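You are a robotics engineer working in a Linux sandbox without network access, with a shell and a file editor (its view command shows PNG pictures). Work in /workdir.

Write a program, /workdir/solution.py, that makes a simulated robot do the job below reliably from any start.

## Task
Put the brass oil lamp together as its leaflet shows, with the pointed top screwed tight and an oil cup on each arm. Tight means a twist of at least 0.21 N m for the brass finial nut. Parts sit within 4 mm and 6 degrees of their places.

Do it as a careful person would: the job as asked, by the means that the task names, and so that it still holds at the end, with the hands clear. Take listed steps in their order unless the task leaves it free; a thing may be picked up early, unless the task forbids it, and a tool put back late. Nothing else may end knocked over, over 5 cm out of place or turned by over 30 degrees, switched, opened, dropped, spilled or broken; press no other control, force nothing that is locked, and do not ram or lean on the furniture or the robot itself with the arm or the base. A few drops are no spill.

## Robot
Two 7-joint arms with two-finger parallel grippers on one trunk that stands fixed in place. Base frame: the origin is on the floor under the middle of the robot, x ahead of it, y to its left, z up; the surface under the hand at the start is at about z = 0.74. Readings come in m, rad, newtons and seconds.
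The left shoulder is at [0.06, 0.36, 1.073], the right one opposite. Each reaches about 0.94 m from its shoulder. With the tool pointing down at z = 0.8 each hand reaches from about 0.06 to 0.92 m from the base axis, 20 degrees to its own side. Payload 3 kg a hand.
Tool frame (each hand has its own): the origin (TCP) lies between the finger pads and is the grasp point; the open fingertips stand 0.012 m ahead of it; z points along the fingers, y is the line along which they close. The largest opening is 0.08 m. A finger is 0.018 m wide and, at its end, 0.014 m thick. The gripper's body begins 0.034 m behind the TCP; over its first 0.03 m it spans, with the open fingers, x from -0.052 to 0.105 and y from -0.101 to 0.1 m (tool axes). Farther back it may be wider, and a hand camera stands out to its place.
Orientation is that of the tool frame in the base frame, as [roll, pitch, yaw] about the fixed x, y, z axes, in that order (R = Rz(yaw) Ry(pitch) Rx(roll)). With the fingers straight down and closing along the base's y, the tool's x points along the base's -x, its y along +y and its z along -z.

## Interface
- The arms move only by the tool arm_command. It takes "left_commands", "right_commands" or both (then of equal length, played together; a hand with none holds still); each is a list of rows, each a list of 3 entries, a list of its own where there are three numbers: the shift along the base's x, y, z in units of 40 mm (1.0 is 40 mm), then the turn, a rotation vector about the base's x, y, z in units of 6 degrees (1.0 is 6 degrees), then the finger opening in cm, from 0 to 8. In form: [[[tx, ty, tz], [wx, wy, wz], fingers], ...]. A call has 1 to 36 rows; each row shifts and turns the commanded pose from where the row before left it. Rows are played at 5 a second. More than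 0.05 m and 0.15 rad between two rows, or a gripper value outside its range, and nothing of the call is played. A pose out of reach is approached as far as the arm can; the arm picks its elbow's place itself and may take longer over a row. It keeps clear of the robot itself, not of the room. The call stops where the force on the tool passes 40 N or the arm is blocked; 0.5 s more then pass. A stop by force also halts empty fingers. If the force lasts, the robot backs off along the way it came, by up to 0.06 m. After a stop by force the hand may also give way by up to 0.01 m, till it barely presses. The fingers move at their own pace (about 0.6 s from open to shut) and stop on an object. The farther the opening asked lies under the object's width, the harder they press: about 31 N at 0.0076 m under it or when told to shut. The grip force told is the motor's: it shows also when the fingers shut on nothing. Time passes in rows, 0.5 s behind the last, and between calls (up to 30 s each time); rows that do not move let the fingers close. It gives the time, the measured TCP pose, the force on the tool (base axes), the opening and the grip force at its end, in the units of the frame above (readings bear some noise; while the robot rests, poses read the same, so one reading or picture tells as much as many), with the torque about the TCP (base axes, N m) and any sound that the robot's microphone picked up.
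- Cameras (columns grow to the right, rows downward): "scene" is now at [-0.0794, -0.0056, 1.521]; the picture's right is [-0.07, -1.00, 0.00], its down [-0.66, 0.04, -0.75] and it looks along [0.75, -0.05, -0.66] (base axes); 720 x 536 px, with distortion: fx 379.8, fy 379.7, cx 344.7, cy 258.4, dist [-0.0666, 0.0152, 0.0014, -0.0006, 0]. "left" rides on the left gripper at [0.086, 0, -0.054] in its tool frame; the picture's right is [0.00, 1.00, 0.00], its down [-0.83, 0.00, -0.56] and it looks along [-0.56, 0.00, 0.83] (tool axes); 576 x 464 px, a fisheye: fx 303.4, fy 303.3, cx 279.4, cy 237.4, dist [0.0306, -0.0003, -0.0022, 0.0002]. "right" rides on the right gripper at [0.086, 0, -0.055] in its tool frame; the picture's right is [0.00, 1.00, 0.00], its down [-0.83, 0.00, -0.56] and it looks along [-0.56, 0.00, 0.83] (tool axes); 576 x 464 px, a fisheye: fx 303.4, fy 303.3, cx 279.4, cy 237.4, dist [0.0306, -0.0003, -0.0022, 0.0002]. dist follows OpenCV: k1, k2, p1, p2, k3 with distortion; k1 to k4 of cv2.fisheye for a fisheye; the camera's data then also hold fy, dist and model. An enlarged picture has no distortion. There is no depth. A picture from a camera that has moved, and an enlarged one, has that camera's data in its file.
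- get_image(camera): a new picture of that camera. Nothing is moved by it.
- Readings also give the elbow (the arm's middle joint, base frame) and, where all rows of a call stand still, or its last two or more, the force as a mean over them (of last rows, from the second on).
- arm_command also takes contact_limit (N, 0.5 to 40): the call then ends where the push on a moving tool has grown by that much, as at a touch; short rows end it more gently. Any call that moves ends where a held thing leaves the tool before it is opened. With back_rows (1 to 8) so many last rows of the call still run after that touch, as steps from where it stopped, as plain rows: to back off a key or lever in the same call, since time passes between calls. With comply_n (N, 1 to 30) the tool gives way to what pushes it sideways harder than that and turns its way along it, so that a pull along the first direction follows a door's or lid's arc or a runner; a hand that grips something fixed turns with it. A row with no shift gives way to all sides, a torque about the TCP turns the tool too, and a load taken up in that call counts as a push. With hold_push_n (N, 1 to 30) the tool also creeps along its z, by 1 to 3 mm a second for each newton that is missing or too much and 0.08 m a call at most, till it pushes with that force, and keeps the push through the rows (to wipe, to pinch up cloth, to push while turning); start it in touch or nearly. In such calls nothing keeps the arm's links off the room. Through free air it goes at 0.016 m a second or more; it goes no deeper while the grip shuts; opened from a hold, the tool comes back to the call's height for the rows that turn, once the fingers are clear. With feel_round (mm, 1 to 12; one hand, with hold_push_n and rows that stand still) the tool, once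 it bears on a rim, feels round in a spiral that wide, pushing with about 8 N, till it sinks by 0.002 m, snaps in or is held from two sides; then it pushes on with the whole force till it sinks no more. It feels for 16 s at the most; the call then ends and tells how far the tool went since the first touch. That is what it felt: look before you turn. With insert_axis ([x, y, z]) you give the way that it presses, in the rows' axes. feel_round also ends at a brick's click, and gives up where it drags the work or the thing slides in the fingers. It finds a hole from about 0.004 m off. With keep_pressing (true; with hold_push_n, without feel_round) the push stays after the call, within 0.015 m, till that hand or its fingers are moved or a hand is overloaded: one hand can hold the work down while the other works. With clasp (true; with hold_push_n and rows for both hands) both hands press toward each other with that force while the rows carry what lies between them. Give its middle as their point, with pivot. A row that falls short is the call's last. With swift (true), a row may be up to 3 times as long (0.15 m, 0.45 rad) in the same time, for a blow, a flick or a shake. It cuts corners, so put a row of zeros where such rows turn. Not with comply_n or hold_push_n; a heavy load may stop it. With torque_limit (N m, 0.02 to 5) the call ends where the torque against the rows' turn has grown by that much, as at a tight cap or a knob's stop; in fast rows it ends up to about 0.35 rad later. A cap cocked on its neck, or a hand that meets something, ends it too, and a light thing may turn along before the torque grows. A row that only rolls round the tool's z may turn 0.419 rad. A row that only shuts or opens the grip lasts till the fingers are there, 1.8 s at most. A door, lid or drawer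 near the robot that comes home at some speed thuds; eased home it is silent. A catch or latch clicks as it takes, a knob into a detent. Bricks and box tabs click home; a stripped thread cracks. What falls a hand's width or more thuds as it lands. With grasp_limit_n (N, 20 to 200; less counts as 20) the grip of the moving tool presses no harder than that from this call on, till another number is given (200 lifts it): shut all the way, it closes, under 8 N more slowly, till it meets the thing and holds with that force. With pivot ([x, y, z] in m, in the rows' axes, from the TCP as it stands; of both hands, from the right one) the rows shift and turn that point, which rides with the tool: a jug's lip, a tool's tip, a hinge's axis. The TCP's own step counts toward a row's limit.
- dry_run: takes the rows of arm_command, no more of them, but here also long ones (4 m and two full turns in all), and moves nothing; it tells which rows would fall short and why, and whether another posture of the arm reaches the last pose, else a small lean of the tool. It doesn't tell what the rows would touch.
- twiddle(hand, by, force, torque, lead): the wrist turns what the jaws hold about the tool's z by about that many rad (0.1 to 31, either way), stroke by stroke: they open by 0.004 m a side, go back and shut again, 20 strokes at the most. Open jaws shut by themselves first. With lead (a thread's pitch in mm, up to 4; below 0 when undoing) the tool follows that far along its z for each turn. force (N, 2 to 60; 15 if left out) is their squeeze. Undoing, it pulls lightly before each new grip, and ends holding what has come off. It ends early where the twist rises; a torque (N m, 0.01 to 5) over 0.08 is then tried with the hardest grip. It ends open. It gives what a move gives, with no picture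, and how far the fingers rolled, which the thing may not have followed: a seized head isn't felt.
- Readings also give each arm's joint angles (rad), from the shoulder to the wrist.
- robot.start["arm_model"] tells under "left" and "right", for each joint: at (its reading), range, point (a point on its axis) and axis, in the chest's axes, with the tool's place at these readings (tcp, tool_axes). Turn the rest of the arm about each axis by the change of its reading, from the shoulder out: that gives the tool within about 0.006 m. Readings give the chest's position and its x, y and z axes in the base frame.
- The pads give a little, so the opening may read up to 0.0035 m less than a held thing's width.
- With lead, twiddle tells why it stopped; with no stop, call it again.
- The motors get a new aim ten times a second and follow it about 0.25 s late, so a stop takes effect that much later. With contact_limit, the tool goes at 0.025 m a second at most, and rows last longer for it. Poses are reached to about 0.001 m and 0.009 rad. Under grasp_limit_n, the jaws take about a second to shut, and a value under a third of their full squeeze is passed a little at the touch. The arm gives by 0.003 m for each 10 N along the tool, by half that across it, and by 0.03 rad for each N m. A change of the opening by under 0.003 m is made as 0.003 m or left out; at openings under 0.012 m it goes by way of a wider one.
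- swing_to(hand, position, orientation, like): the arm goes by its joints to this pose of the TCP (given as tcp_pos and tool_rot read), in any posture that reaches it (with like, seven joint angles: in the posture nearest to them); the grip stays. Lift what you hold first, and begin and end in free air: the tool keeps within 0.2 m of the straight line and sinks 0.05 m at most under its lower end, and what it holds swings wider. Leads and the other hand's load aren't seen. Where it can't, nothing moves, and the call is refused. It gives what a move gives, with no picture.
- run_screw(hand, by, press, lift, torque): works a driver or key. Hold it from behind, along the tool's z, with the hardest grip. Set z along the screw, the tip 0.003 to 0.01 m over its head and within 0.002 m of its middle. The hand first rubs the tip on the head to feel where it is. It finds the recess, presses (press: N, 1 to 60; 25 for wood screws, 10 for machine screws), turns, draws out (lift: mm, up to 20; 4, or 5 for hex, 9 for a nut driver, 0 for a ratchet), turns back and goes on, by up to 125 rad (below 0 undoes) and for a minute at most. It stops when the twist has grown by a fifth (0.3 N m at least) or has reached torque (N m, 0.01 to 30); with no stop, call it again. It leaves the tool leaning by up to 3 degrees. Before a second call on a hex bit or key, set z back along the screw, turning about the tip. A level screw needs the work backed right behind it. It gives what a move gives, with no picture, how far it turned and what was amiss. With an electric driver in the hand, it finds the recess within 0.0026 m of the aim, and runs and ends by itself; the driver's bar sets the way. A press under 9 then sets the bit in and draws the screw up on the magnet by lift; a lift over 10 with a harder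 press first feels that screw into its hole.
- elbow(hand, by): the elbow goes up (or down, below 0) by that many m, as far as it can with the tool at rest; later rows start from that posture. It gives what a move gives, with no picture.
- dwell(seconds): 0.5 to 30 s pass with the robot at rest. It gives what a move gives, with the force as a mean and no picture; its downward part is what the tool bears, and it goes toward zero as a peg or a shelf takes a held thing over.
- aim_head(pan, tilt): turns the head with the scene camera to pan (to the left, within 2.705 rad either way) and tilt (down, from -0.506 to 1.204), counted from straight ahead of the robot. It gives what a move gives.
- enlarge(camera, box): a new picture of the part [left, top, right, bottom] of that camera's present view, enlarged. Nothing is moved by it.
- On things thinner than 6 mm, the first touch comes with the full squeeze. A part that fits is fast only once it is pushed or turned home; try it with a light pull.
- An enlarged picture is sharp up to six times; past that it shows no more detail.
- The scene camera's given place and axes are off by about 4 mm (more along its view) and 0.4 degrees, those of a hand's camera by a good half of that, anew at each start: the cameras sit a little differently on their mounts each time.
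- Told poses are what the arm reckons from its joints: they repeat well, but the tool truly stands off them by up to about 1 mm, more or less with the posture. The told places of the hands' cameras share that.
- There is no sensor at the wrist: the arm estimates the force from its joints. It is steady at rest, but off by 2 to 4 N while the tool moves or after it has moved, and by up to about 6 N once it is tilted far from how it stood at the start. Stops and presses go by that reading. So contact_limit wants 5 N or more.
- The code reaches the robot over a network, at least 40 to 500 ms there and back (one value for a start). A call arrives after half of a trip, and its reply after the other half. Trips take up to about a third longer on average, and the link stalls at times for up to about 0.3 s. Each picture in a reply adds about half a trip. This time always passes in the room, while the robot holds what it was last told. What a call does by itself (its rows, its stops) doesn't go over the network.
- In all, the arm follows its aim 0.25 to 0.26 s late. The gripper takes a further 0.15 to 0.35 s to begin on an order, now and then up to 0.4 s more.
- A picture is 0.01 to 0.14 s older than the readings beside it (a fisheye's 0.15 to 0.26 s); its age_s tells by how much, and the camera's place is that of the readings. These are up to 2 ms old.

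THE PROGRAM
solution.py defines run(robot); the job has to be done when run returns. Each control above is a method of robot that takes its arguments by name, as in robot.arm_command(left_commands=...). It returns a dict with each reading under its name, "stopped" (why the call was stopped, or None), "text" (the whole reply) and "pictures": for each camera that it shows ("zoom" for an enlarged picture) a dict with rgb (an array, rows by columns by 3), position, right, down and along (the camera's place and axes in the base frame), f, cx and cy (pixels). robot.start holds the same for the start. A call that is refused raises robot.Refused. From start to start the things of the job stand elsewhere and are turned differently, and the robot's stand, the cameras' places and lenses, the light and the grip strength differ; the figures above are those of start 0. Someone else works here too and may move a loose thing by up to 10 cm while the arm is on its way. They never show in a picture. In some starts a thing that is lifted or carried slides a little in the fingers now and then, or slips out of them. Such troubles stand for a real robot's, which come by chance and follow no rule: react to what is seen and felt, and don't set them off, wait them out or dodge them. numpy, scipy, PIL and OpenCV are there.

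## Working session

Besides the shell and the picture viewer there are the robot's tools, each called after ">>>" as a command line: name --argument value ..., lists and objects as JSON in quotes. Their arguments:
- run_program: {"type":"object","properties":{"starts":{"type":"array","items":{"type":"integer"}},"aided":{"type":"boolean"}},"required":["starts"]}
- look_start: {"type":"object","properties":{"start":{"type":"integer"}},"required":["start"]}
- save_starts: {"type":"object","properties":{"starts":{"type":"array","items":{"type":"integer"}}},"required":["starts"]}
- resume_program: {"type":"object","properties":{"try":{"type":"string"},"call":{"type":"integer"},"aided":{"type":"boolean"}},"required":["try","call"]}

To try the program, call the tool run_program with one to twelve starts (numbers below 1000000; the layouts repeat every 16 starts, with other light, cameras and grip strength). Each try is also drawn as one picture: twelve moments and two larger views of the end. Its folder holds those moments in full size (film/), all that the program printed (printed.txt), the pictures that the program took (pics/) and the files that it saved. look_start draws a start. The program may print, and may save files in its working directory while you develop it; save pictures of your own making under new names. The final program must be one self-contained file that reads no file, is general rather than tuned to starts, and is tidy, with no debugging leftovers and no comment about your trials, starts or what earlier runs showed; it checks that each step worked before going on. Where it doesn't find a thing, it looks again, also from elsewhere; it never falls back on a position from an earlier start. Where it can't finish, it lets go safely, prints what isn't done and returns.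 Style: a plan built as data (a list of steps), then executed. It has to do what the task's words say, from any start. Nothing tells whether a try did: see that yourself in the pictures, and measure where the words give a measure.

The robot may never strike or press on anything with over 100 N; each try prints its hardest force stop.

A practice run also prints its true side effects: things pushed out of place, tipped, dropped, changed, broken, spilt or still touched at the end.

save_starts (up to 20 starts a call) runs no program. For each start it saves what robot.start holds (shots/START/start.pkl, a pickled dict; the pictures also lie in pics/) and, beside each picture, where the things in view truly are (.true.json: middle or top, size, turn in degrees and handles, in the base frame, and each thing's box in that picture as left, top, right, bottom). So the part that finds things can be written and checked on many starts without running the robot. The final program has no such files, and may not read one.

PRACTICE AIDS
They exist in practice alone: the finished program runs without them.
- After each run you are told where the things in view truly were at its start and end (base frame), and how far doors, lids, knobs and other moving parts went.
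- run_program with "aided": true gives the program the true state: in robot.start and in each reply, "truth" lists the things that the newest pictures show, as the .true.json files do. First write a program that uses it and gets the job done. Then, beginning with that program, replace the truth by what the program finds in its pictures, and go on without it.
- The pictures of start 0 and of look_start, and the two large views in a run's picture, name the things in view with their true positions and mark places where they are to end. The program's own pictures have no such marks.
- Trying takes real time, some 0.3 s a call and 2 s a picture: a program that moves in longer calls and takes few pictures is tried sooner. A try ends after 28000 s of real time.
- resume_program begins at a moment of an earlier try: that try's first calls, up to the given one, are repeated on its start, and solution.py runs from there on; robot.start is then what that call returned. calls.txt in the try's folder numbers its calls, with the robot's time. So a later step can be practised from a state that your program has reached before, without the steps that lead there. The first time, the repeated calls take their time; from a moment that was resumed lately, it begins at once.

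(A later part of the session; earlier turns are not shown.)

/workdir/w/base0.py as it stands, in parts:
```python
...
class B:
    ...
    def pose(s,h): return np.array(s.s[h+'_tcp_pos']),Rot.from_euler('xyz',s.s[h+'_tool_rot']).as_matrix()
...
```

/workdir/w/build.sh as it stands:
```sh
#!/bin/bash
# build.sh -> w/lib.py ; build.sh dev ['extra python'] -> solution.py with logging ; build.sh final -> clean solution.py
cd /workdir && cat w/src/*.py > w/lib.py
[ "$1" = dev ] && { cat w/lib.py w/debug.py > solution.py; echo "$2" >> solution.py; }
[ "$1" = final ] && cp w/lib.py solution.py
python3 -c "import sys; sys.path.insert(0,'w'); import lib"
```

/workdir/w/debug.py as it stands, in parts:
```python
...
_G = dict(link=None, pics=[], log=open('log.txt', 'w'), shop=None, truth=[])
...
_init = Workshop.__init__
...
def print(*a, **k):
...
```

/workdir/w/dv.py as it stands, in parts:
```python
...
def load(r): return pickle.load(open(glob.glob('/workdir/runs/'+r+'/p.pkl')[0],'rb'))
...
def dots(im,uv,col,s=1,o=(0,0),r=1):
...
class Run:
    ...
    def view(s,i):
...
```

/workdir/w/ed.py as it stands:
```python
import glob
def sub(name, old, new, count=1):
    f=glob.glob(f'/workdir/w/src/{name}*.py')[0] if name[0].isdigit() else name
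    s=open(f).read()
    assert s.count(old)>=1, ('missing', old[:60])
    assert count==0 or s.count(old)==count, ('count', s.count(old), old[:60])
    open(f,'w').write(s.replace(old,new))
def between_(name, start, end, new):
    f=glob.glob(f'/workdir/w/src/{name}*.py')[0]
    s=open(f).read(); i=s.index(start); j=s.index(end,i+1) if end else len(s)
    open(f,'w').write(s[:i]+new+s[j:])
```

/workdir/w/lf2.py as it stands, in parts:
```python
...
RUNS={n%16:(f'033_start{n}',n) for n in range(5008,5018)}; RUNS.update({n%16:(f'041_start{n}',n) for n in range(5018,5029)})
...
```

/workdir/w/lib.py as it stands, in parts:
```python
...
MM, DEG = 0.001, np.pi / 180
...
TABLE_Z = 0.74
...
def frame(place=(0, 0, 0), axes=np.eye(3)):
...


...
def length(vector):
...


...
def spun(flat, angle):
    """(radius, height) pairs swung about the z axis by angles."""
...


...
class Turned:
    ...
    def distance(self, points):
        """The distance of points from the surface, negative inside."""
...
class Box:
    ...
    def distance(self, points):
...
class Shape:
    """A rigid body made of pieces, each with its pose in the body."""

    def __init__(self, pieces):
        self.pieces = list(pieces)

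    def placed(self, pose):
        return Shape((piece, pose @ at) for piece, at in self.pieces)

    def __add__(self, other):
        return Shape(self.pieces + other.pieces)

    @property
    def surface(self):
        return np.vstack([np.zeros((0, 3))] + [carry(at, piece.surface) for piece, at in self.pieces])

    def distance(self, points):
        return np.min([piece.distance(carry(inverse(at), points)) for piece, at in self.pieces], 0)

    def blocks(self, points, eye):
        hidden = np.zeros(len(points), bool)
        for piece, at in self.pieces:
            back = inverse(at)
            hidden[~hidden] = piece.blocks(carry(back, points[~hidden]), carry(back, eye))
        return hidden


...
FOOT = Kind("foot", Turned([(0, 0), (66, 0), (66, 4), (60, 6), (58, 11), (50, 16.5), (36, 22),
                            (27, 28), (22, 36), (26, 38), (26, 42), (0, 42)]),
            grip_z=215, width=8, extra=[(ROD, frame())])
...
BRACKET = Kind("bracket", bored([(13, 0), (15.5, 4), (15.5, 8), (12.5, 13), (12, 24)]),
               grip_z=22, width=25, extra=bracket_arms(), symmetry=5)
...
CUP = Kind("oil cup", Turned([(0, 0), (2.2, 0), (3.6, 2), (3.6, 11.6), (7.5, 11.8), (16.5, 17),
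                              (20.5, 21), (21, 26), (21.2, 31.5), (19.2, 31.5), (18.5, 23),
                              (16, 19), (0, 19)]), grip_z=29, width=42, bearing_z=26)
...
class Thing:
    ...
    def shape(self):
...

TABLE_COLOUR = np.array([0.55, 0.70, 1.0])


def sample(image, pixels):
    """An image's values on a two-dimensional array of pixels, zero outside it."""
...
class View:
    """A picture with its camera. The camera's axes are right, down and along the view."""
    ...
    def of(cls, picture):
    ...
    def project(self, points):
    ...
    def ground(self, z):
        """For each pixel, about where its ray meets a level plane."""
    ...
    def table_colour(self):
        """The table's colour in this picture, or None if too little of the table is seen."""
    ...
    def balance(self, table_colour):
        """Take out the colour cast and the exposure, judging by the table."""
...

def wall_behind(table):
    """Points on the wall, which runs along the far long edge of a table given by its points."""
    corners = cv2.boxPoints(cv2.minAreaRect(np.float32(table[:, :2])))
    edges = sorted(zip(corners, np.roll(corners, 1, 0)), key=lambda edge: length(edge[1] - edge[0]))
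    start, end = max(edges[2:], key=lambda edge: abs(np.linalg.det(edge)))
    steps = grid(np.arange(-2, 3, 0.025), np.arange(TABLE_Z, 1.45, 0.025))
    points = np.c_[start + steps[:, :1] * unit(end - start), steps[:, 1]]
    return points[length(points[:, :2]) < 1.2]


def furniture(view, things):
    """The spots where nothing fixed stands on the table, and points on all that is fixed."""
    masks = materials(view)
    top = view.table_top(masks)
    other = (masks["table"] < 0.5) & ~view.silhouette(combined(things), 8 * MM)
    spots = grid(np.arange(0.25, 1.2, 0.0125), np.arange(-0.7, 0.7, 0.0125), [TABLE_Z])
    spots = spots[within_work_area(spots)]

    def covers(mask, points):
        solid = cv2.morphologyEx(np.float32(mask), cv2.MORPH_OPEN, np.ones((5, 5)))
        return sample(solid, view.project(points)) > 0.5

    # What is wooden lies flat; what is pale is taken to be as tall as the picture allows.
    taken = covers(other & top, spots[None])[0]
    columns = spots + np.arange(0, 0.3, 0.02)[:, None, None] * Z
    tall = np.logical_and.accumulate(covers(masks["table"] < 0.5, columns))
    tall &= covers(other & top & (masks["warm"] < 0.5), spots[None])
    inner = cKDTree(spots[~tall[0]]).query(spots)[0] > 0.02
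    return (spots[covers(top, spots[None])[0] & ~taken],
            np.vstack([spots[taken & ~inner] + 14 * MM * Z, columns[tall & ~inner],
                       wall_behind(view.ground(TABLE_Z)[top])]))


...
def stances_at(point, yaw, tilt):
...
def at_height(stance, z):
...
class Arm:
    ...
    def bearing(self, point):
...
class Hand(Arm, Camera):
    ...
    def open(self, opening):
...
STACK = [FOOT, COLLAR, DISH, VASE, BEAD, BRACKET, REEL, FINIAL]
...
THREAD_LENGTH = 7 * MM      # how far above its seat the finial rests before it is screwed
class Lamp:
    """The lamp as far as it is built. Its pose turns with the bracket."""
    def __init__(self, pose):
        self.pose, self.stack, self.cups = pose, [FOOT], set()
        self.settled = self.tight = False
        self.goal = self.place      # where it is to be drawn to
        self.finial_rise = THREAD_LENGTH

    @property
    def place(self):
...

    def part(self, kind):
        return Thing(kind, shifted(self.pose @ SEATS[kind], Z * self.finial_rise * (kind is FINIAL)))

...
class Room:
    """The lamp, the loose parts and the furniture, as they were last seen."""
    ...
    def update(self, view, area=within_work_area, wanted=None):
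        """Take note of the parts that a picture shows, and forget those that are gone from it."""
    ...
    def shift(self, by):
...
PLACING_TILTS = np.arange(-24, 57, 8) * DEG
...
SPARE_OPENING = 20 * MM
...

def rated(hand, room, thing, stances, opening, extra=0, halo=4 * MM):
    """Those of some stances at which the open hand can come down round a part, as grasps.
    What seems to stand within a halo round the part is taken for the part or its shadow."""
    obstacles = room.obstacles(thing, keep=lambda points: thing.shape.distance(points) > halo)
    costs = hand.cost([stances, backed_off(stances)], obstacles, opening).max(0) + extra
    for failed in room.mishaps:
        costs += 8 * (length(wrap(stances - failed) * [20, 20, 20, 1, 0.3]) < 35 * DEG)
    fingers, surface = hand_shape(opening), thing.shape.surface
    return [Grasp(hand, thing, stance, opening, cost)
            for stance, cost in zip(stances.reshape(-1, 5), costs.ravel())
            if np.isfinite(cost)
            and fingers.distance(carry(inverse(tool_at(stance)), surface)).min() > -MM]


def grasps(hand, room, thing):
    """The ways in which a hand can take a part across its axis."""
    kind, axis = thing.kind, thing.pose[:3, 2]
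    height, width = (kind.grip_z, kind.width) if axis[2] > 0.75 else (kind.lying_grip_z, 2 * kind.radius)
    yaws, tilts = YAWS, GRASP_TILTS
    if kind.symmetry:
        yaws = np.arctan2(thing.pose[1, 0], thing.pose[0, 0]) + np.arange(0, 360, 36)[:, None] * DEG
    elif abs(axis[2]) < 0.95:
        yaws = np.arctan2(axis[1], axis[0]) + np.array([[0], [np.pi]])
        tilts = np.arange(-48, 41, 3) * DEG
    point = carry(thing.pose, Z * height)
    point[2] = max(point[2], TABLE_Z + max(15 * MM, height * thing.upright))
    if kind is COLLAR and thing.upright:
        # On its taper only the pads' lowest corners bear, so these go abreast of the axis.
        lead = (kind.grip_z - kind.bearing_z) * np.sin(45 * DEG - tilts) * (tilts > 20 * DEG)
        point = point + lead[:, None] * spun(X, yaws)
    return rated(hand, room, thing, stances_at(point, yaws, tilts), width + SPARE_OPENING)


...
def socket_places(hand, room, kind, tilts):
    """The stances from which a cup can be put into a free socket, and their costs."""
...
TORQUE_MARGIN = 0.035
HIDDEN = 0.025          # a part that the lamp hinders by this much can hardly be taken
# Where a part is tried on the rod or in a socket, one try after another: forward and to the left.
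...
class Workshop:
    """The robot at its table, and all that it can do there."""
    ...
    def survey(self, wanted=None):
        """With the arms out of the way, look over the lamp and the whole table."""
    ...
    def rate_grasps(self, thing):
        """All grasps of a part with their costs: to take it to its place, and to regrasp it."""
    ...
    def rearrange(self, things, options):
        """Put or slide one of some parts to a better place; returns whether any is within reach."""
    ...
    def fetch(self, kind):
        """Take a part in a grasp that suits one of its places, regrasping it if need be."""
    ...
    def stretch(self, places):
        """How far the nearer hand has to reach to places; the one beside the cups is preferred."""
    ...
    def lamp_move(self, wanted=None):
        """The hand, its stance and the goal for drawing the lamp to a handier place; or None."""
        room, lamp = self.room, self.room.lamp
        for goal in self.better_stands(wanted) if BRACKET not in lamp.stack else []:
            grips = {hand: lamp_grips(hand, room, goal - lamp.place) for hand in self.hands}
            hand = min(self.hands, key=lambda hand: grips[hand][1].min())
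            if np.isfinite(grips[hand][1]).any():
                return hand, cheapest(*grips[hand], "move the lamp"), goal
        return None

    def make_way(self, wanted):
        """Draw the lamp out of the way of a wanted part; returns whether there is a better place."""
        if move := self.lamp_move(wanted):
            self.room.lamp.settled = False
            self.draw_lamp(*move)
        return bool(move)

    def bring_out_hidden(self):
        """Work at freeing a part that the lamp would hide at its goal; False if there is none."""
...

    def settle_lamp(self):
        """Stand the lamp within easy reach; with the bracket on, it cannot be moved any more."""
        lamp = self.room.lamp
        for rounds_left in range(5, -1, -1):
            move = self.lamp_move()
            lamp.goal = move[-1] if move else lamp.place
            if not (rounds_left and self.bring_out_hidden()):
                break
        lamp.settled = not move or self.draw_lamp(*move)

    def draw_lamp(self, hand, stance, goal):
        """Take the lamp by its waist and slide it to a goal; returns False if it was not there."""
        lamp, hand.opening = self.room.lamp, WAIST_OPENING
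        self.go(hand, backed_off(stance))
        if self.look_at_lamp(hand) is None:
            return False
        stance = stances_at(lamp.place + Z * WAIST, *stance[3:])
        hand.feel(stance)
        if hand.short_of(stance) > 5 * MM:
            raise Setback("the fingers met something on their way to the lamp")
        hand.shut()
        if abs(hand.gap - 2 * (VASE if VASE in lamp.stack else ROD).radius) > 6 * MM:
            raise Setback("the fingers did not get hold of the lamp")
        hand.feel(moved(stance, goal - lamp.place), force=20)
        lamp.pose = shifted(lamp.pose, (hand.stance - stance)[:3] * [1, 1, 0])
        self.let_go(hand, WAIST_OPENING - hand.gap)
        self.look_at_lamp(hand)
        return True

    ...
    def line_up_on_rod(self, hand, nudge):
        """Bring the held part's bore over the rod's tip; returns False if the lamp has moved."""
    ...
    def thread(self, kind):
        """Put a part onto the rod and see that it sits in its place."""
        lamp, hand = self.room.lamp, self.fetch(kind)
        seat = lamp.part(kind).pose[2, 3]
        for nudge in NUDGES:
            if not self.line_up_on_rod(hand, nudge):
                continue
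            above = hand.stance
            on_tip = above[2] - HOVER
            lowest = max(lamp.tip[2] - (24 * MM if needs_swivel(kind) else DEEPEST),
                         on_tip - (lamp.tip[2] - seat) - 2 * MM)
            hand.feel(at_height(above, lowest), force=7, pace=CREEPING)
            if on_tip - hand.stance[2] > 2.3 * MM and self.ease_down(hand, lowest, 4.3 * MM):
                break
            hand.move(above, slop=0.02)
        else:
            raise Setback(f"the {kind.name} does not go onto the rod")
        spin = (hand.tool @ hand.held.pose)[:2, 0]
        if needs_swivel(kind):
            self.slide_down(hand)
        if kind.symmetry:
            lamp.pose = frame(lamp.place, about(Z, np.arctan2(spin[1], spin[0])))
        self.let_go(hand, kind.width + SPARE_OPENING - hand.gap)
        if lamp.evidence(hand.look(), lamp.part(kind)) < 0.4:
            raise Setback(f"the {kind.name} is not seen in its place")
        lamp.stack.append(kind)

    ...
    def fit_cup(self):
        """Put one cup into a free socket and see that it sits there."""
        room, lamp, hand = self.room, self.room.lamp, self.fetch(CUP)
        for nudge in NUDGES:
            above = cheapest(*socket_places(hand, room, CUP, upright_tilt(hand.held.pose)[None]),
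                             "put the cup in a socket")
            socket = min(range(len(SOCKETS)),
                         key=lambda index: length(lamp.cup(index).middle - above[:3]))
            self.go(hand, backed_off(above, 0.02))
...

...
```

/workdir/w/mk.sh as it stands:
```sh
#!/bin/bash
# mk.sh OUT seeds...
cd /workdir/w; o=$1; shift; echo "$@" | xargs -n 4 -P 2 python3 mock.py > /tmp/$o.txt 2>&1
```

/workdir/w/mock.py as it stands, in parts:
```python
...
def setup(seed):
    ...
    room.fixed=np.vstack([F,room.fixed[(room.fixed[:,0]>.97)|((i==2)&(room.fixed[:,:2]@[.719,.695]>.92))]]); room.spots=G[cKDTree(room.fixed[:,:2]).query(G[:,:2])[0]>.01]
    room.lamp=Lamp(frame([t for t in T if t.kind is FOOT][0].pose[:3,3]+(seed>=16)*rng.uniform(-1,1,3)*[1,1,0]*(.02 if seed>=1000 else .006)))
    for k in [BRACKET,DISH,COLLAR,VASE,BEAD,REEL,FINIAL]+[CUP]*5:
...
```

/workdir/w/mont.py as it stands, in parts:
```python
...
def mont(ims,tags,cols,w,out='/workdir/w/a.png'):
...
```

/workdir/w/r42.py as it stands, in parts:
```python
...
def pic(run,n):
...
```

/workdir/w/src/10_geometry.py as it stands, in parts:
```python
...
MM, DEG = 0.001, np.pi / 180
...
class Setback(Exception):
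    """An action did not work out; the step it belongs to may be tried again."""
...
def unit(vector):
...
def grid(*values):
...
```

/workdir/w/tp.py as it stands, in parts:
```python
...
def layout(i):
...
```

View /workdir/w/a.png

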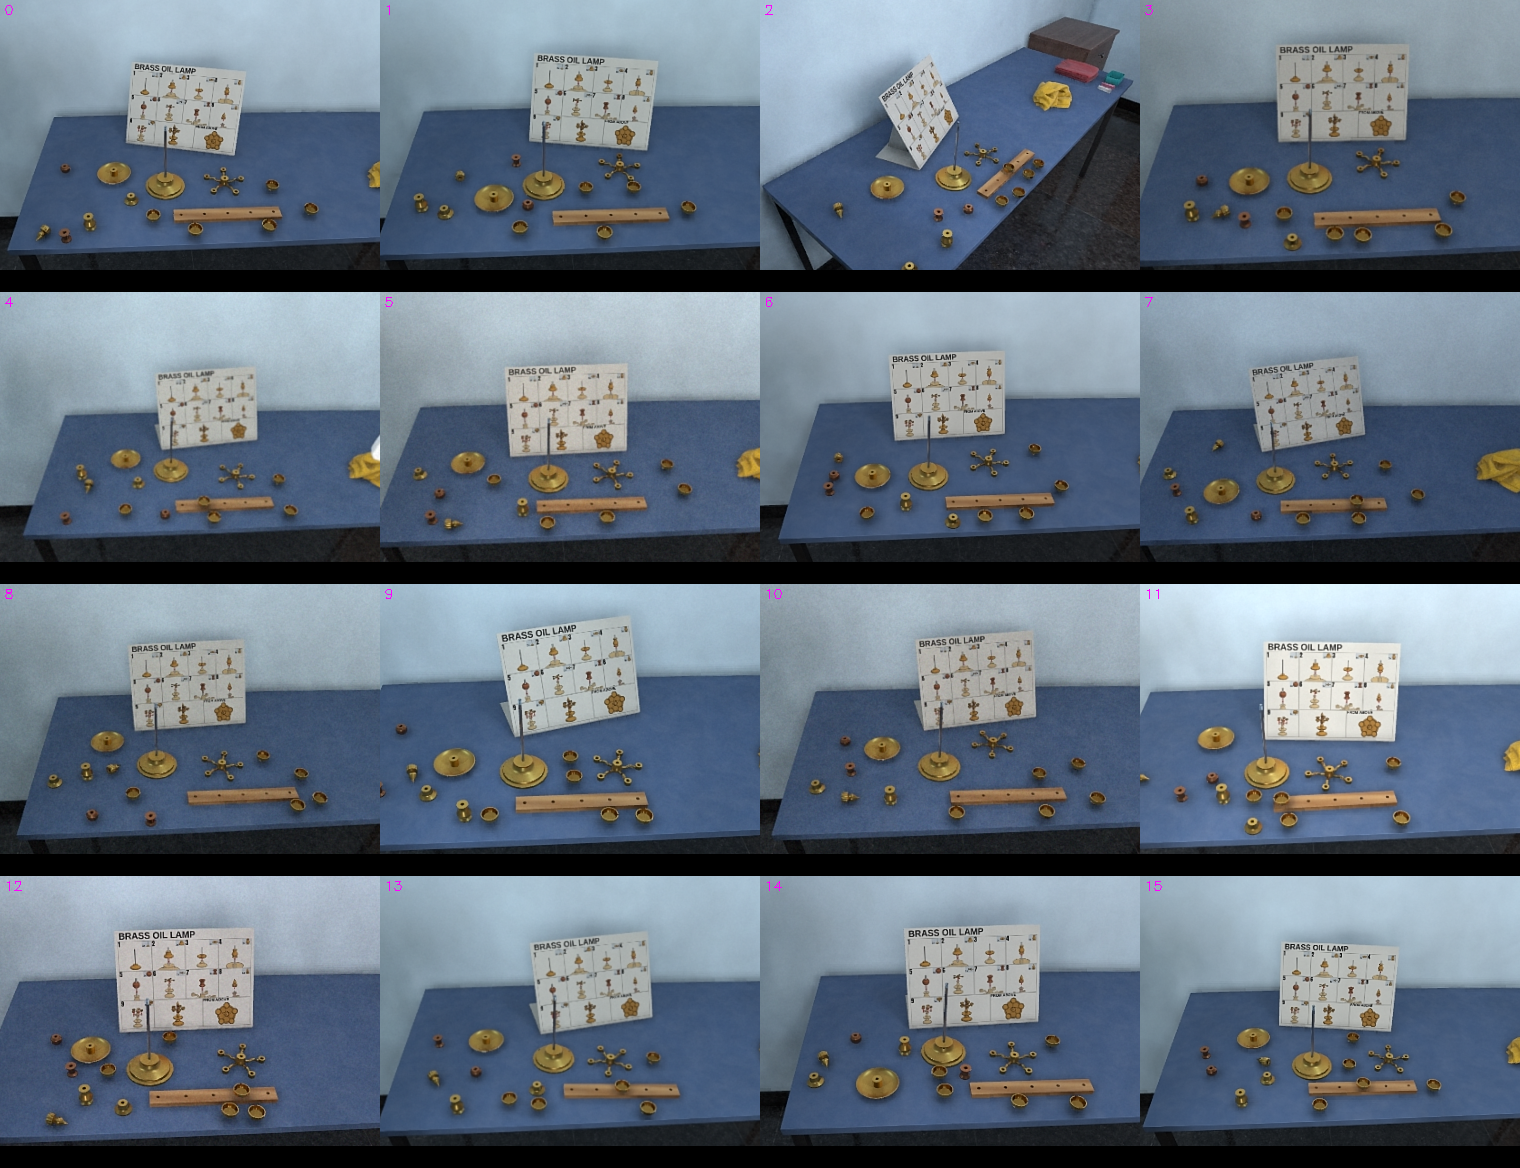

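```bash
cd /workdir/w && cat > lf3.py <<'E'
from lf2 import *
from scipy.optimize import least_squares
C={0:[(126,143),(235,155),(131,61),(246,71)],9:[(514,736),(640,711),(497,633),(631,616)],12:[(118,1032),(253,1029),(114,931),(254,928)],7:[(1260,451),(1365,434),(1250,370),(1359,357)],
1:[(529,144),(647,152),(533,54),(658,60)],14:[(909,1028),(1038,1021),(904,928),(1039,924)],15:[(1279,1026),(1390,1032),(1282,941),(1399,947)],11:[(1263,739),(1395,741),(1263,642),(1401,643)],5:[(509,457),(627,454),(505,366),(628,364)],3:[(1277,142),(1406,140),(1275,44),(1409,44)]}
for l,c in C.items():
    R,i=RUNS[l]; n=sorted(int(os.path.basename(f)[:3]) for f in glob.glob(f'/workdir/runs/{R}/pics/0*_scene.png'))[1]
    v=View.of(pic(R,'%03d_scene'%n)); c=np.array(c)-[380*(l%4),292*(l//4)]+[180,60]
    def pts(x):
        a=np.r_[x[:2],TABLE_Z]; u=spun(X,x[2]); w=np.cross(Z,u); up=x[4]*(np.cos(x[5])*Z+np.sin(x[5])*w)
        return np.array([a,a+x[3]*u,a+up,a+x[3]*u+up])
    r=least_squares(lambda x:np.r_[(v.project(pts(x))-c).ravel()],[.95,.1,-1.57,.4,.28,.5]); x=r.x
    print(l,x[:2].round(2),'yaw %.0f w %.3f h %.3f lean %.0f'%(x[2]/DEG,x[3],x[4],x[5]/DEG),round(r.cost,2))
E
python3 lf3.py
```

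```text
0 [1.01 0.09] yaw -103 w 0.419 h 0.302 lean 29 0.26
9 [0.91 0.04] yaw -75 w 0.426 h 0.300 lean 29 0.34
12 [0.89 0.09] yaw -91 w 0.421 h 0.303 lean 34 0.22
7 [0.93 0.11] yaw -78 w 0.420 h 0.294 lean 28 2.21
1 [ 0.98 -0.  ] yaw -99 w 0.416 h 0.306 lean 29 0.08
14 [ 0.91 -0.01] yaw -88 w 0.422 h 0.304 lean 31 0.08
15 [0.97 0.04] yaw -99 w 0.415 h 0.303 lean 30 0.24
11 [0.91 0.08] yaw -94 w 0.427 h 0.303 lean 32 0.44
5 [0.88 0.07] yaw -90 w 0.429 h 0.315 lean 34 0.02
3 [0.97 0.03] yaw -92 w 0.422 h 0.304 lean 33 0.18
```

```bash
cd /workdir/w; cat > mv.py <<'E'
from dv import *
for d in sorted(glob.glob('/workdir/runs/*/p.pkl')):
    try: P=pickle.load(open(d,'rb'))
    except Exception: continue
    last={}; out=[]
    for i,p in enumerate(P):
        if not isinstance(p,dict) or 'state' not in p: break
        for t in p['state'].get('truth',[]) or []:
            if 'foot' in t['name'] or 'rail' in t['name']:
                c=np.array(t['centre']); n=t['name']
                if n in last and length(c-last[n])>.015 and 'draw_lamp' not in p['tag']: out.append(f"{n[-4:]} {i} {p['tag']} {length(c-last[n]):.3f} n{len(p['lamp'][1]) if p.get('lamp') else ''}")
                last[n]=c
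    print(d.split('/')[-2],len(P),out,end=' | ')
E
python3 mv.py
```

```text
002_start0 8 [] | 004_start0 24 [] | 005_start4 6 [] | 006_start12 9 ['foot 1  0.060 n'] | 007_start0 23 [] | 007_start12 23 [] | 008_start0 1 [] | 009_start0 26 ['foot 25 brass lamp foot 0.042 n'] | 010_start0 9 [] | 011_start0 2 [] | 012_start1003 5 [] | 012_start17 5 [] | 012_start18 5 [] | 012_start28 5 [] | 012_start4 5 [] | 012_start7 5 [] | 014_start0 8 [] | 015_start1 43 ['foot 4 bring_lamp_near/look_at_lamp 0.025 n1', 'foot 26 survey/overview 0.107 n5'] | 016_start2 0 [] | 017_start107 47 ['foot 4 move_lamp/look_at_lamp 0.033 n1', 'foot 5 fetch/pick 0.079 n1', 'foot 12 move_lamp/look_at_lamp 0.080 n2'] | 018_start98 0 [] | 019_start107 0 [] | 020_start107 0 [] | 021_start1 6 ['foot 5 _run/rep 0.037 n8'] | 022_start1 0 [] | 023_start1 9 ['foot 5 _run/rep 0.015 n5', 'foot 6 _run/rep 0.024 n5', 'foot 7 _run/rep 0.036 n5'] | 024_start107 20 [] | 025_start107 7 [] | 034_start5010 5 [] | 035_start2 3 [] | 035_start9 3 [] | 036_start5009 84 [] | 036_start5010 76 [] | 036_start5015 81 [] | 036_start5017 88 [] | 037_start12 10 [] | 038_start12 86 [] | 039_start12 3 [] | 039_start2 3 [] | 039_start7 3 [] | 040_start2 3 [] | 040_start7 3 [] | 
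```

```bash
cd /workdir/w && cat > /tmp/e.py <<'E'
from ed import *
between_('30','def wall_behind(table):','def furniture(view, things):','''def wall_foot(table):
    """The nearest point of the wall, which runs along the far long edge of a table's points."""
    corners = cv2.boxPoints(cv2.minAreaRect(np.float32(table[:, :2])))
    edges = sorted(zip(corners, np.roll(corners, 1, 0)), key=lambda edge: length(edge[1] - edge[0]))
    start, end = max(edges[2:], key=lambda edge: abs(np.linalg.det(edge)))
    along = unit(end - start)
    return np.r_[start - (start @ along) * along, 0]


''')
between_('30','    # What is wooden lies flat;',None,'''    foot = wall_foot(view.ground(TABLE_Z)[top])
    wall = foot + (grid(np.arange(-1, 1, 0.025), np.arange(TABLE_Z, 1.45, 0.025))
                   @ [np.cross(Z, unit(foot)), Z])

    # What is wooden lies flat; what is pale leans toward the wall, as tall as the picture allows.
    taken = covers(other & top, spots[None])[0]
    columns = spots + np.arange(0, 0.3, 0.02)[:, None, None] * (Z + np.tan(LEAFLET_LEAN) * unit(foot))
    tall = np.logical_and.accumulate(covers(masks["table"] < 0.5, columns))
    tall &= covers(other & top & (masks["warm"] < 0.5), spots[None])
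    inner = cKDTree(spots[~tall[0]]).query(spots)[0] > 0.02
    return (spots[covers(top, spots[None])[0] & ~taken],
            np.vstack([spots[taken & ~inner] + Z * RAIL_HEIGHT, columns[tall & ~inner],
                       wall[length(wall[:, :2]) < 1.2]]))

''')
sub('30','TABLE_COLOUR = np.array([0.55, 0.70, 1.0])\n','''TABLE_COLOUR = np.array([0.55, 0.70, 1.0])
RAIL_HEIGHT = 14 * MM
LEAFLET_LEAN = 21 * DEG     # it leans back on its easel by at least this much
''')

sub('70','''def rated(hand, room, thing, stances, opening, extra=0, halo=4 * MM):
    """Those of some stances at which the open hand can come down round a part, as grasps.
    What seems to stand within a halo round the part is taken for the part or its shadow."""
    obstacles = room.obstacles(thing, keep=lambda points: thing.shape.distance(points) > halo)
''','''def rated(hand, room, thing, stances, opening, extra=0, halo=4 * MM, floor=0):
    """Those of some stances at which the open hand can come down round a part, as grasps.
    What seems to stand within a halo round the part is taken for the part or its shadow, and
    what lies below a floor does not count."""
    obstacles = room.obstacles(thing, keep=lambda points: (thing.shape.distance(points) > halo)
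                               & (points[:, 2] > floor))
''')
sub('70','''    return rated(hand, room, thing, stances_at(point, yaws, tilts), width + SPARE_OPENING)
''','''    stances, opening = stances_at(point, yaws, tilts), width + SPARE_OPENING
    options = rated(hand, room, thing, stances, opening)
    if options or thing.shape.distance(room.fixed).min(initial=1) > 0.03:
        return options
    # Beside the rail, the fingertips stay just above it.
    floor = TABLE_Z + RAIL_HEIGHT + 1.5 * MM
    heights = np.maximum(stances[..., 2], floor + 9 * MM * (np.cos(tilts) + np.abs(np.sin(tilts))))
    return rated(hand, room, thing, at_height(stances, heights), opening, extra=4, floor=floor)
''')

sub('60','''        self.settled = self.tight = False
        self.goal = self.place      # where it is to be drawn to
        self.finial_rise = THREAD_LENGTH
''','''        self.goal = self.place              # where it is to be drawn to
        self.stand = np.full(3, np.inf)     # where it has been stood for the bracket
        self.finial_rise, self.tight = THREAD_LENGTH, False
''')
sub('60','''    def part(self, kind):
''','''    @property
    def settled(self):
        return length(self.place - self.stand) < 0.025

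    def part(self, kind):
''')

sub('80','''        if move := self.lamp_move(wanted):
            self.room.lamp.settled = False
''','''        if move := self.lamp_move(wanted):
''')
between_('80','    def settle_lamp(self):','    def draw_lamp(','''    def clear_track(self):
        """Put aside a part that keeps the lamp from coming within reach; False if there is none."""
        room, lamp, hand = self.room, self.room.lamp, self.lamp_hand
        if self.stretch(lamp.goal) < FARTHEST_STAND:
            return False
        lamp.goal = lamp.place - (hand.distance(lamp.place) - 0.72) * spun(X, hand.bearing(lamp.place))
        track = np.linspace(lamp.place, lamp.goal, 8)[:, :2]
        return any(self.rearrange([thing], self.rate_grasps(thing)[1]) for thing in room.loose
                   if cdist(track, thing.shape.surface[:, :2]).min() < FOOT.radius + 0.02)

    def settle_lamp(self):
        """Stand the lamp within easy reach; with the bracket on, it cannot be moved any more."""
        lamp = self.room.lamp
        for rounds_left in range(9, -1, -1):
            move = self.lamp_move()
            lamp.goal = move[-1] if move else lamp.place
            if (rounds_left > 4 and self.bring_out_hidden()) or (rounds_left and self.clear_track()):
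                continue
            if not move or (self.draw_lamp(*move) and self.stretch(lamp.place) < FARTHEST_STAND):
                break
        lamp.stand = lamp.place

''')
sub('80','''            if not self.line_up_on_rod(hand, nudge):
                continue
''','''            if kind is BRACKET and not lamp.settled:
                raise Setback("the lamp no longer stands where it was put")
            if not self.line_up_on_rod(hand, nudge):
                continue
''')
sub('80','''        room, lamp, hand = self.room, self.room.lamp, self.fetch(CUP)
        for nudge''','''        room, lamp = self.room, self.room.lamp
        if np.isinf([socket_places(hand, room, CUP, PLACING_TILTS)[1] for hand in self.hands]).all():
            raise Setback("no free socket is within reach")
        hand = self.fetch(CUP)
        for nudge''')
sub('80','''HIDDEN = 0.025 ''','''FARTHEST_STAND = 0.755  # from a shoulder; beyond it, the lamp's far sockets are hard to reach
HIDDEN = 0.025 ''')
E
python3 /tmp/e.py 2>&1 || PYTHONPATH=. python3 /tmp/e.py; ./build.sh; sed -n 1,96p src/10_geometry.py | grep -A6 "def shifted"
```

```text
Traceback (most recent call last):
  File "/tmp/e.py", line 1, in <module>
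    from ed import *
ModuleNotFoundError: No module named 'ed'
def shifted(pose, by):
    return frame(pose[..., :3, 3] + by, pose[..., :3, :3])


def turned(pose, turn, centre):
    """A pose turned by a rotation matrix about a fixed point."""
    return frame(centre, turn) @ frame(-np.asarray(centre)) @ pose
```

```bash
cd /workdir/w && cat > fx.py <<'E'
from lf2 import *
OUT={}; ims=[]
for l in range(16):
    R,i=RUNS[l]; n=sorted(int(os.path.basename(f)[:3]) for f in glob.glob(f'/workdir/runs/{R}/pics/0*_scene.png'))[1]
    c=View.of(pic(R,'000_scene')).table_colour(); room=Room()
    for k in (1,2): room.update(View.of(pic(R,'%03d_zoom'%(n+k))).balance(c))
    p=pic(R,'%03d_scene'%n); v=View.of(p).balance(c); room.spots,room.fixed=furniture(v,room.loose+room.built)
    im=cv2.resize(p['rgb'][60:330,180:560],None,fx=2,fy=2); F=room.fixed; F=F[length(F[:,:2])<1.2]; dots(im,v.project(F),(255,0,0),2,np.array([180,60])); ims.append(im)
    T=[t for t in map(true_thing,layout(18 if l==2 else l)) if t and t.kind is FOOT][0]
    m=(T.pose[:3,3]-room.lamp.place)*[1,1,0]; room.shift(m); OUT[l]=room.spots,room.fixed; print(l,m[:2].round(3),len(room.fixed),end='; ')
pickle.dump(OUT,open('fx.pkl','wb')); mont([ims[i] for i in (2,9,12,7)],[2,9,12,7],2,700)
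E
python3 fx.py
python3 - <<'E'
import sys; sys.path.insert(0,'/workdir/w')
from ed import *
sub('/workdir/w/mock.py',"    room.lamp=Lamp(frame([t for t in T","    if os.environ.get('FX','1')=='1': room.spots,room.fixed=pickle.load(open('/workdir/w/'+os.environ.get('FXF','fx.pkl'),'rb'))[i]\n    room.lamp=Lamp(frame([t for t in T")
E
```

```text
0 [0.005 0.002] 2679; 1 [ 0.005 -0.003] 2727; 2 [-0.007 -0.005] 3024; 3 [ 0.008 -0.001] 2923; 4 [-0.011  0.004] 2263; 5 [-0.011  0.003] 3168; 6 [-0.023 -0.012] 2651; 7 [-0.003 -0.001] 2859; 8 [-0.005 -0.009] 2464; 9 [-0.003  0.002] 2935; 10 [-0.011 -0.003] 2088; 11 [ 0.006 -0.003] 2969; 12 [ 0.011 -0.001] 3536; 13 [0.006 0.   ] 2752; 14 [-0.012 -0.001] 3552; 15 [ 0.004 -0.004] 3120; 
```

View /workdir/w/a.png

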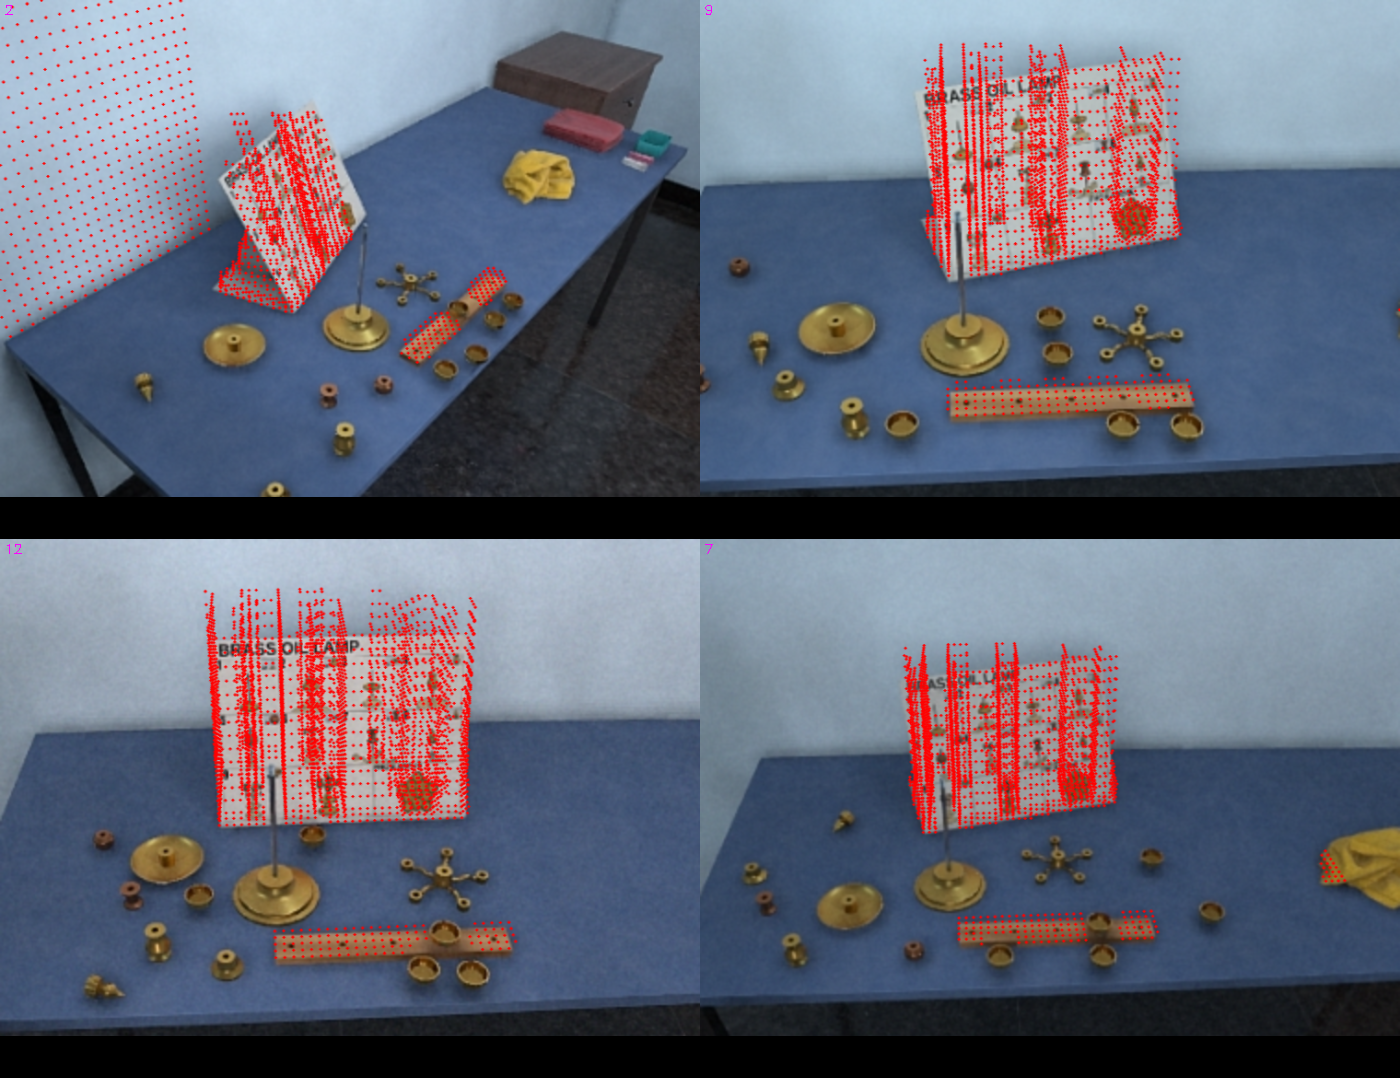

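```bash
cd /workdir/w && cat > /tmp/e.py <<'E'
from ed import *
between_('30','    # What is wooden lies flat;','    tall &= covers(other & top','''    # What is wooden lies flat. What is pale leans toward the wall, askew to either side, and is
    # taken to be as tall as the picture allows.
    taken = covers(other & top, spots[None])[0]
    slopes = Z + np.tan(LEAFLET_LEAN) * spun(unit(foot), np.tile([-22, 22], 8) * DEG)
    columns = spots + np.linspace(0, 0.285, 16)[:, None, None] * slopes[:, None]
    tall = np.logical_and.accumulate(covers(masks["table"] < 0.5, columns).reshape(8, -1))
    tall = tall.reshape(16, -1) & covers(other & top & (masks["warm"] < 0.5), spots[None])
''')
sub('30','''    tall &= covers(other & top & (masks["warm"] < 0.5), spots[None])
''','')
sub('30','LEAFLET_LEAN = 21 * DEG','LEAFLET_LEAN = 23 * DEG')
E
PYTHONPATH=. python3 /tmp/e.py; ./build.sh; python3 fx.py >/dev/null; (./mk.sh m1 $(seq 0 31) >/dev/null 2>&1 &)
```

```text
(no output)
```

View /workdir/w/a.png

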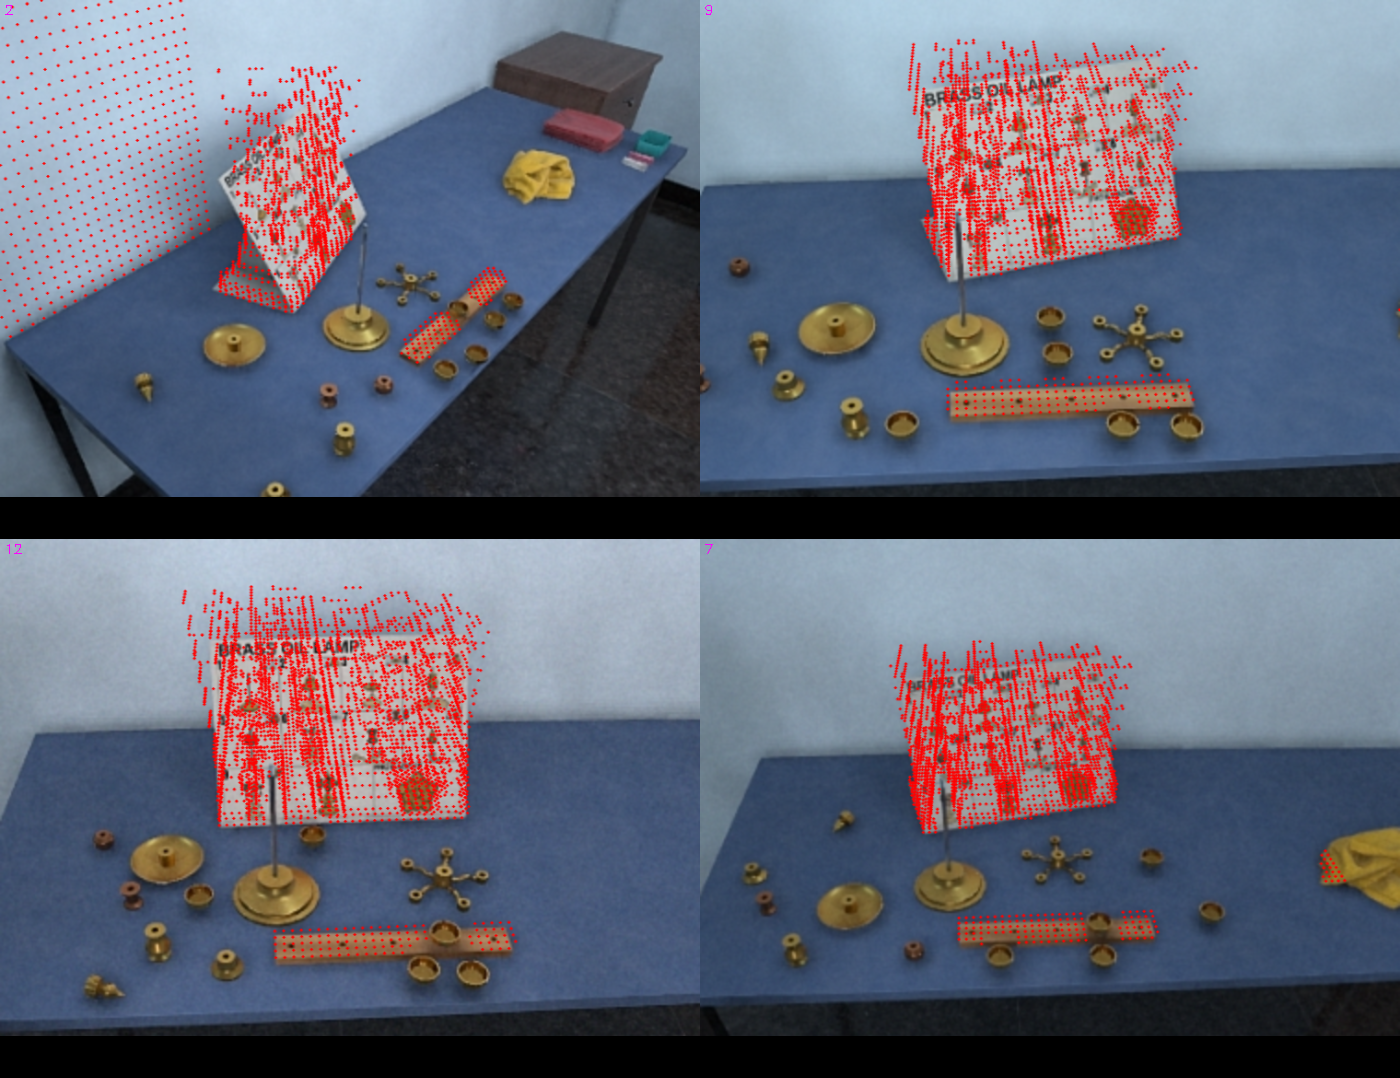

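```bash
cd /workdir/w && cat > c4p.py <<'E'
import sys,glob,os
R=sys.argv[1]; P=sorted([os.path.basename(f)[:-4] for f in glob.glob(f'/workdir/runs/{R}/pics/*.png') if not os.path.basename(f).startswith('000')],key=lambda s:int(s.split('_')[0]))
C=[l.split() for l in open(f'/workdir/runs/{R}/calls.txt') if 'get_image' in l or 'enlarge' in l]
print(len(P),len(C),' '.join(f'{p}=c{c[0]}' for p,c in zip(P,C) if int(sys.argv[2])<=int(p.split('_')[0])<=int(sys.argv[3])))
E
python3 c4p.py 041_start5042 400 432
cat > rs2.sh <<'E'
#!/bin/bash
# rs2.sh START X Y NSTACK [extra]: dev build that resumes a plain run from what the head sees
cd /workdir/w; ./build.sh dev "TROUBLES=(Setback,)
def _i5(s, robot):
    _G['shop'] = s; real = robot.start
    class R:
        start = pickle.load(open('/workdir/shots/$1/start.pkl', 'rb'))
        def __getattr__(_, n): return getattr(robot, n)
    pickle.dump(R.start, open('start.pkl', 'wb'))
    _init(s, R()); s.link.readings.update(real); _G['link'] = s.link
    for h in s.hands: h.opening = h.gap
    L = s.room.lamp = Lamp(frame([$2, $3, TABLE_Z])); L.stack = STACK[:$4]; L.tight = $4 > 8; L.finial_rise *= $4 <= 8
    s.room.fixed = np.array([[2., 0, 0]]); s.survey()
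Workshop.__init__ = _i5
$5"
E
chmod +x rs2.sh; ./rs2.sh 5042 0.72 -0.113 9
```

```text
117 117 404_right=c357 407_right=c360 412_right=c365 415_right=c368 419_right=c371 427_scene=c379 428_zoom=c380 429_zoom=c381 430_zoom=c382 432_scene=c384
```

>>> resume_program --try "041_start5042" --call 382 --aided true

```text
start 5042: the program ran to its end; ended at 795 s after 2 calls; force stops 0; side effects: none; picture: runs/043_start5042/film.png
truly, at the start (base frame, m): brass lamp foot middle [0.792, -0.156, 0.859], turned 135.0 degrees; brass bell collar middle [0.413, 0.009, 0.753], turned 126.0 degrees; brass drip dish middle [0.747, 0.081, 0.753], turned 55.0 degrees; brass vase stem middle [0.502, -0.103, 0.765], turned 166.0 degrees; copper ball bead middle [0.628, -0.185, 0.753], turned -16.0 degrees; five-armed brass bracket middle [0.918, -0.284, 0.752], turned 64.0 degrees; copper reel stem middle [0.604, -0.086, 0.756], turned 130.0 degrees; brass oil cup middle [0.78, -0.426, 0.755], turned -119.0 degrees; brass oil cup middle [0.686, -0.365, 0.755], turned 15.0 degrees; brass oil cup middle [0.814, -0.361, 0.758], turned -135.0 degrees; brass oil cup middle [0.648, -0.298, 0.755], turned -70.0 degrees; brass oil cup middle [0.838, -0.481, 0.755], turned 16.0 degrees; brass finial nut middle [0.638, 0.232, 0.752], turned 135.0 degrees; drilled cup rail middle [0.814, -0.361, 0.747], turned -45.0 degrees
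truly, at the end (base frame, m): brass lamp foot middle [0.72, -0.113, 0.859], turned 134.0 degrees; brass bell collar middle [0.719, -0.114, 0.795], turned 97.0 degrees; brass drip dish middle [0.719, -0.113, 0.821], turned 52.0 degrees; brass vase stem middle [0.719, -0.113, 0.859], turned 165.0 degrees; copper ball bead middle [0.72, -0.113, 0.897], turned -39.0 degrees; five-armed brass bracket middle [0.714, -0.114, 0.922], turned 99.0 degrees; copper reel stem middle [0.72, -0.113, 0.95], turned 142.0 degrees; brass oil cup middle [0.78, -0.426, 0.755], turned -119.0 degrees; brass oil cup middle [0.686, -0.365, 0.755], turned 15.0 degrees; brass oil cup middle [0.823, -0.366, 0.758], turned -152.0 degrees; brass oil cup middle [0.648, -0.298, 0.755], turned -70.0 degrees; brass oil cup middle [0.842, -0.459, 0.753], turned -44.0 degrees; brass finial nut middle [0.609, 0.067, 0.766], turned 143.0 degrees

           ~~~~~~~~~^^^^^^^^^^^^^^^^^^^^^^^^^^^^^^^^^^
                     rotvec(poses[1:, :3, :3] @ poses[:-1, :3, :3].swapaxes(1, 2)), **limits)
                     ^^^^^^^^^^^^^^^^^^^^^^^^^^^^^^^^^^^^^^^^^^^^^^^^^^^^^^^^^^^^^^^^^^^^^^^^
  File "solution.py", line 2340, in _play2
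    return _play(h, shifts, turns, **o)
  File "solution.py", line 1039, in play
    stopped = self.link("arm_command", **{f"{self.name}_commands": rows[:36]},
              ~~~~~~~~~^^^^^^^^^^^^^^^^^^^^^^^^^^^^^^^^^^^^^^^^^^^^^^^^^^^^^^^
                        **options)["stopped"]
                        ^^^^^^^^^^
  File "solution.py", line 2246, in g
    try: r = f(*a, **k)
             ~^^^^^^^^^
  File "solution.py", line 951, in __call__
    raise Setback(f"{control} was refused: {refusal}") from refusal
<run_path>.Setback: arm_command was refused: row 1 steps farther than a row can; nothing moved
```

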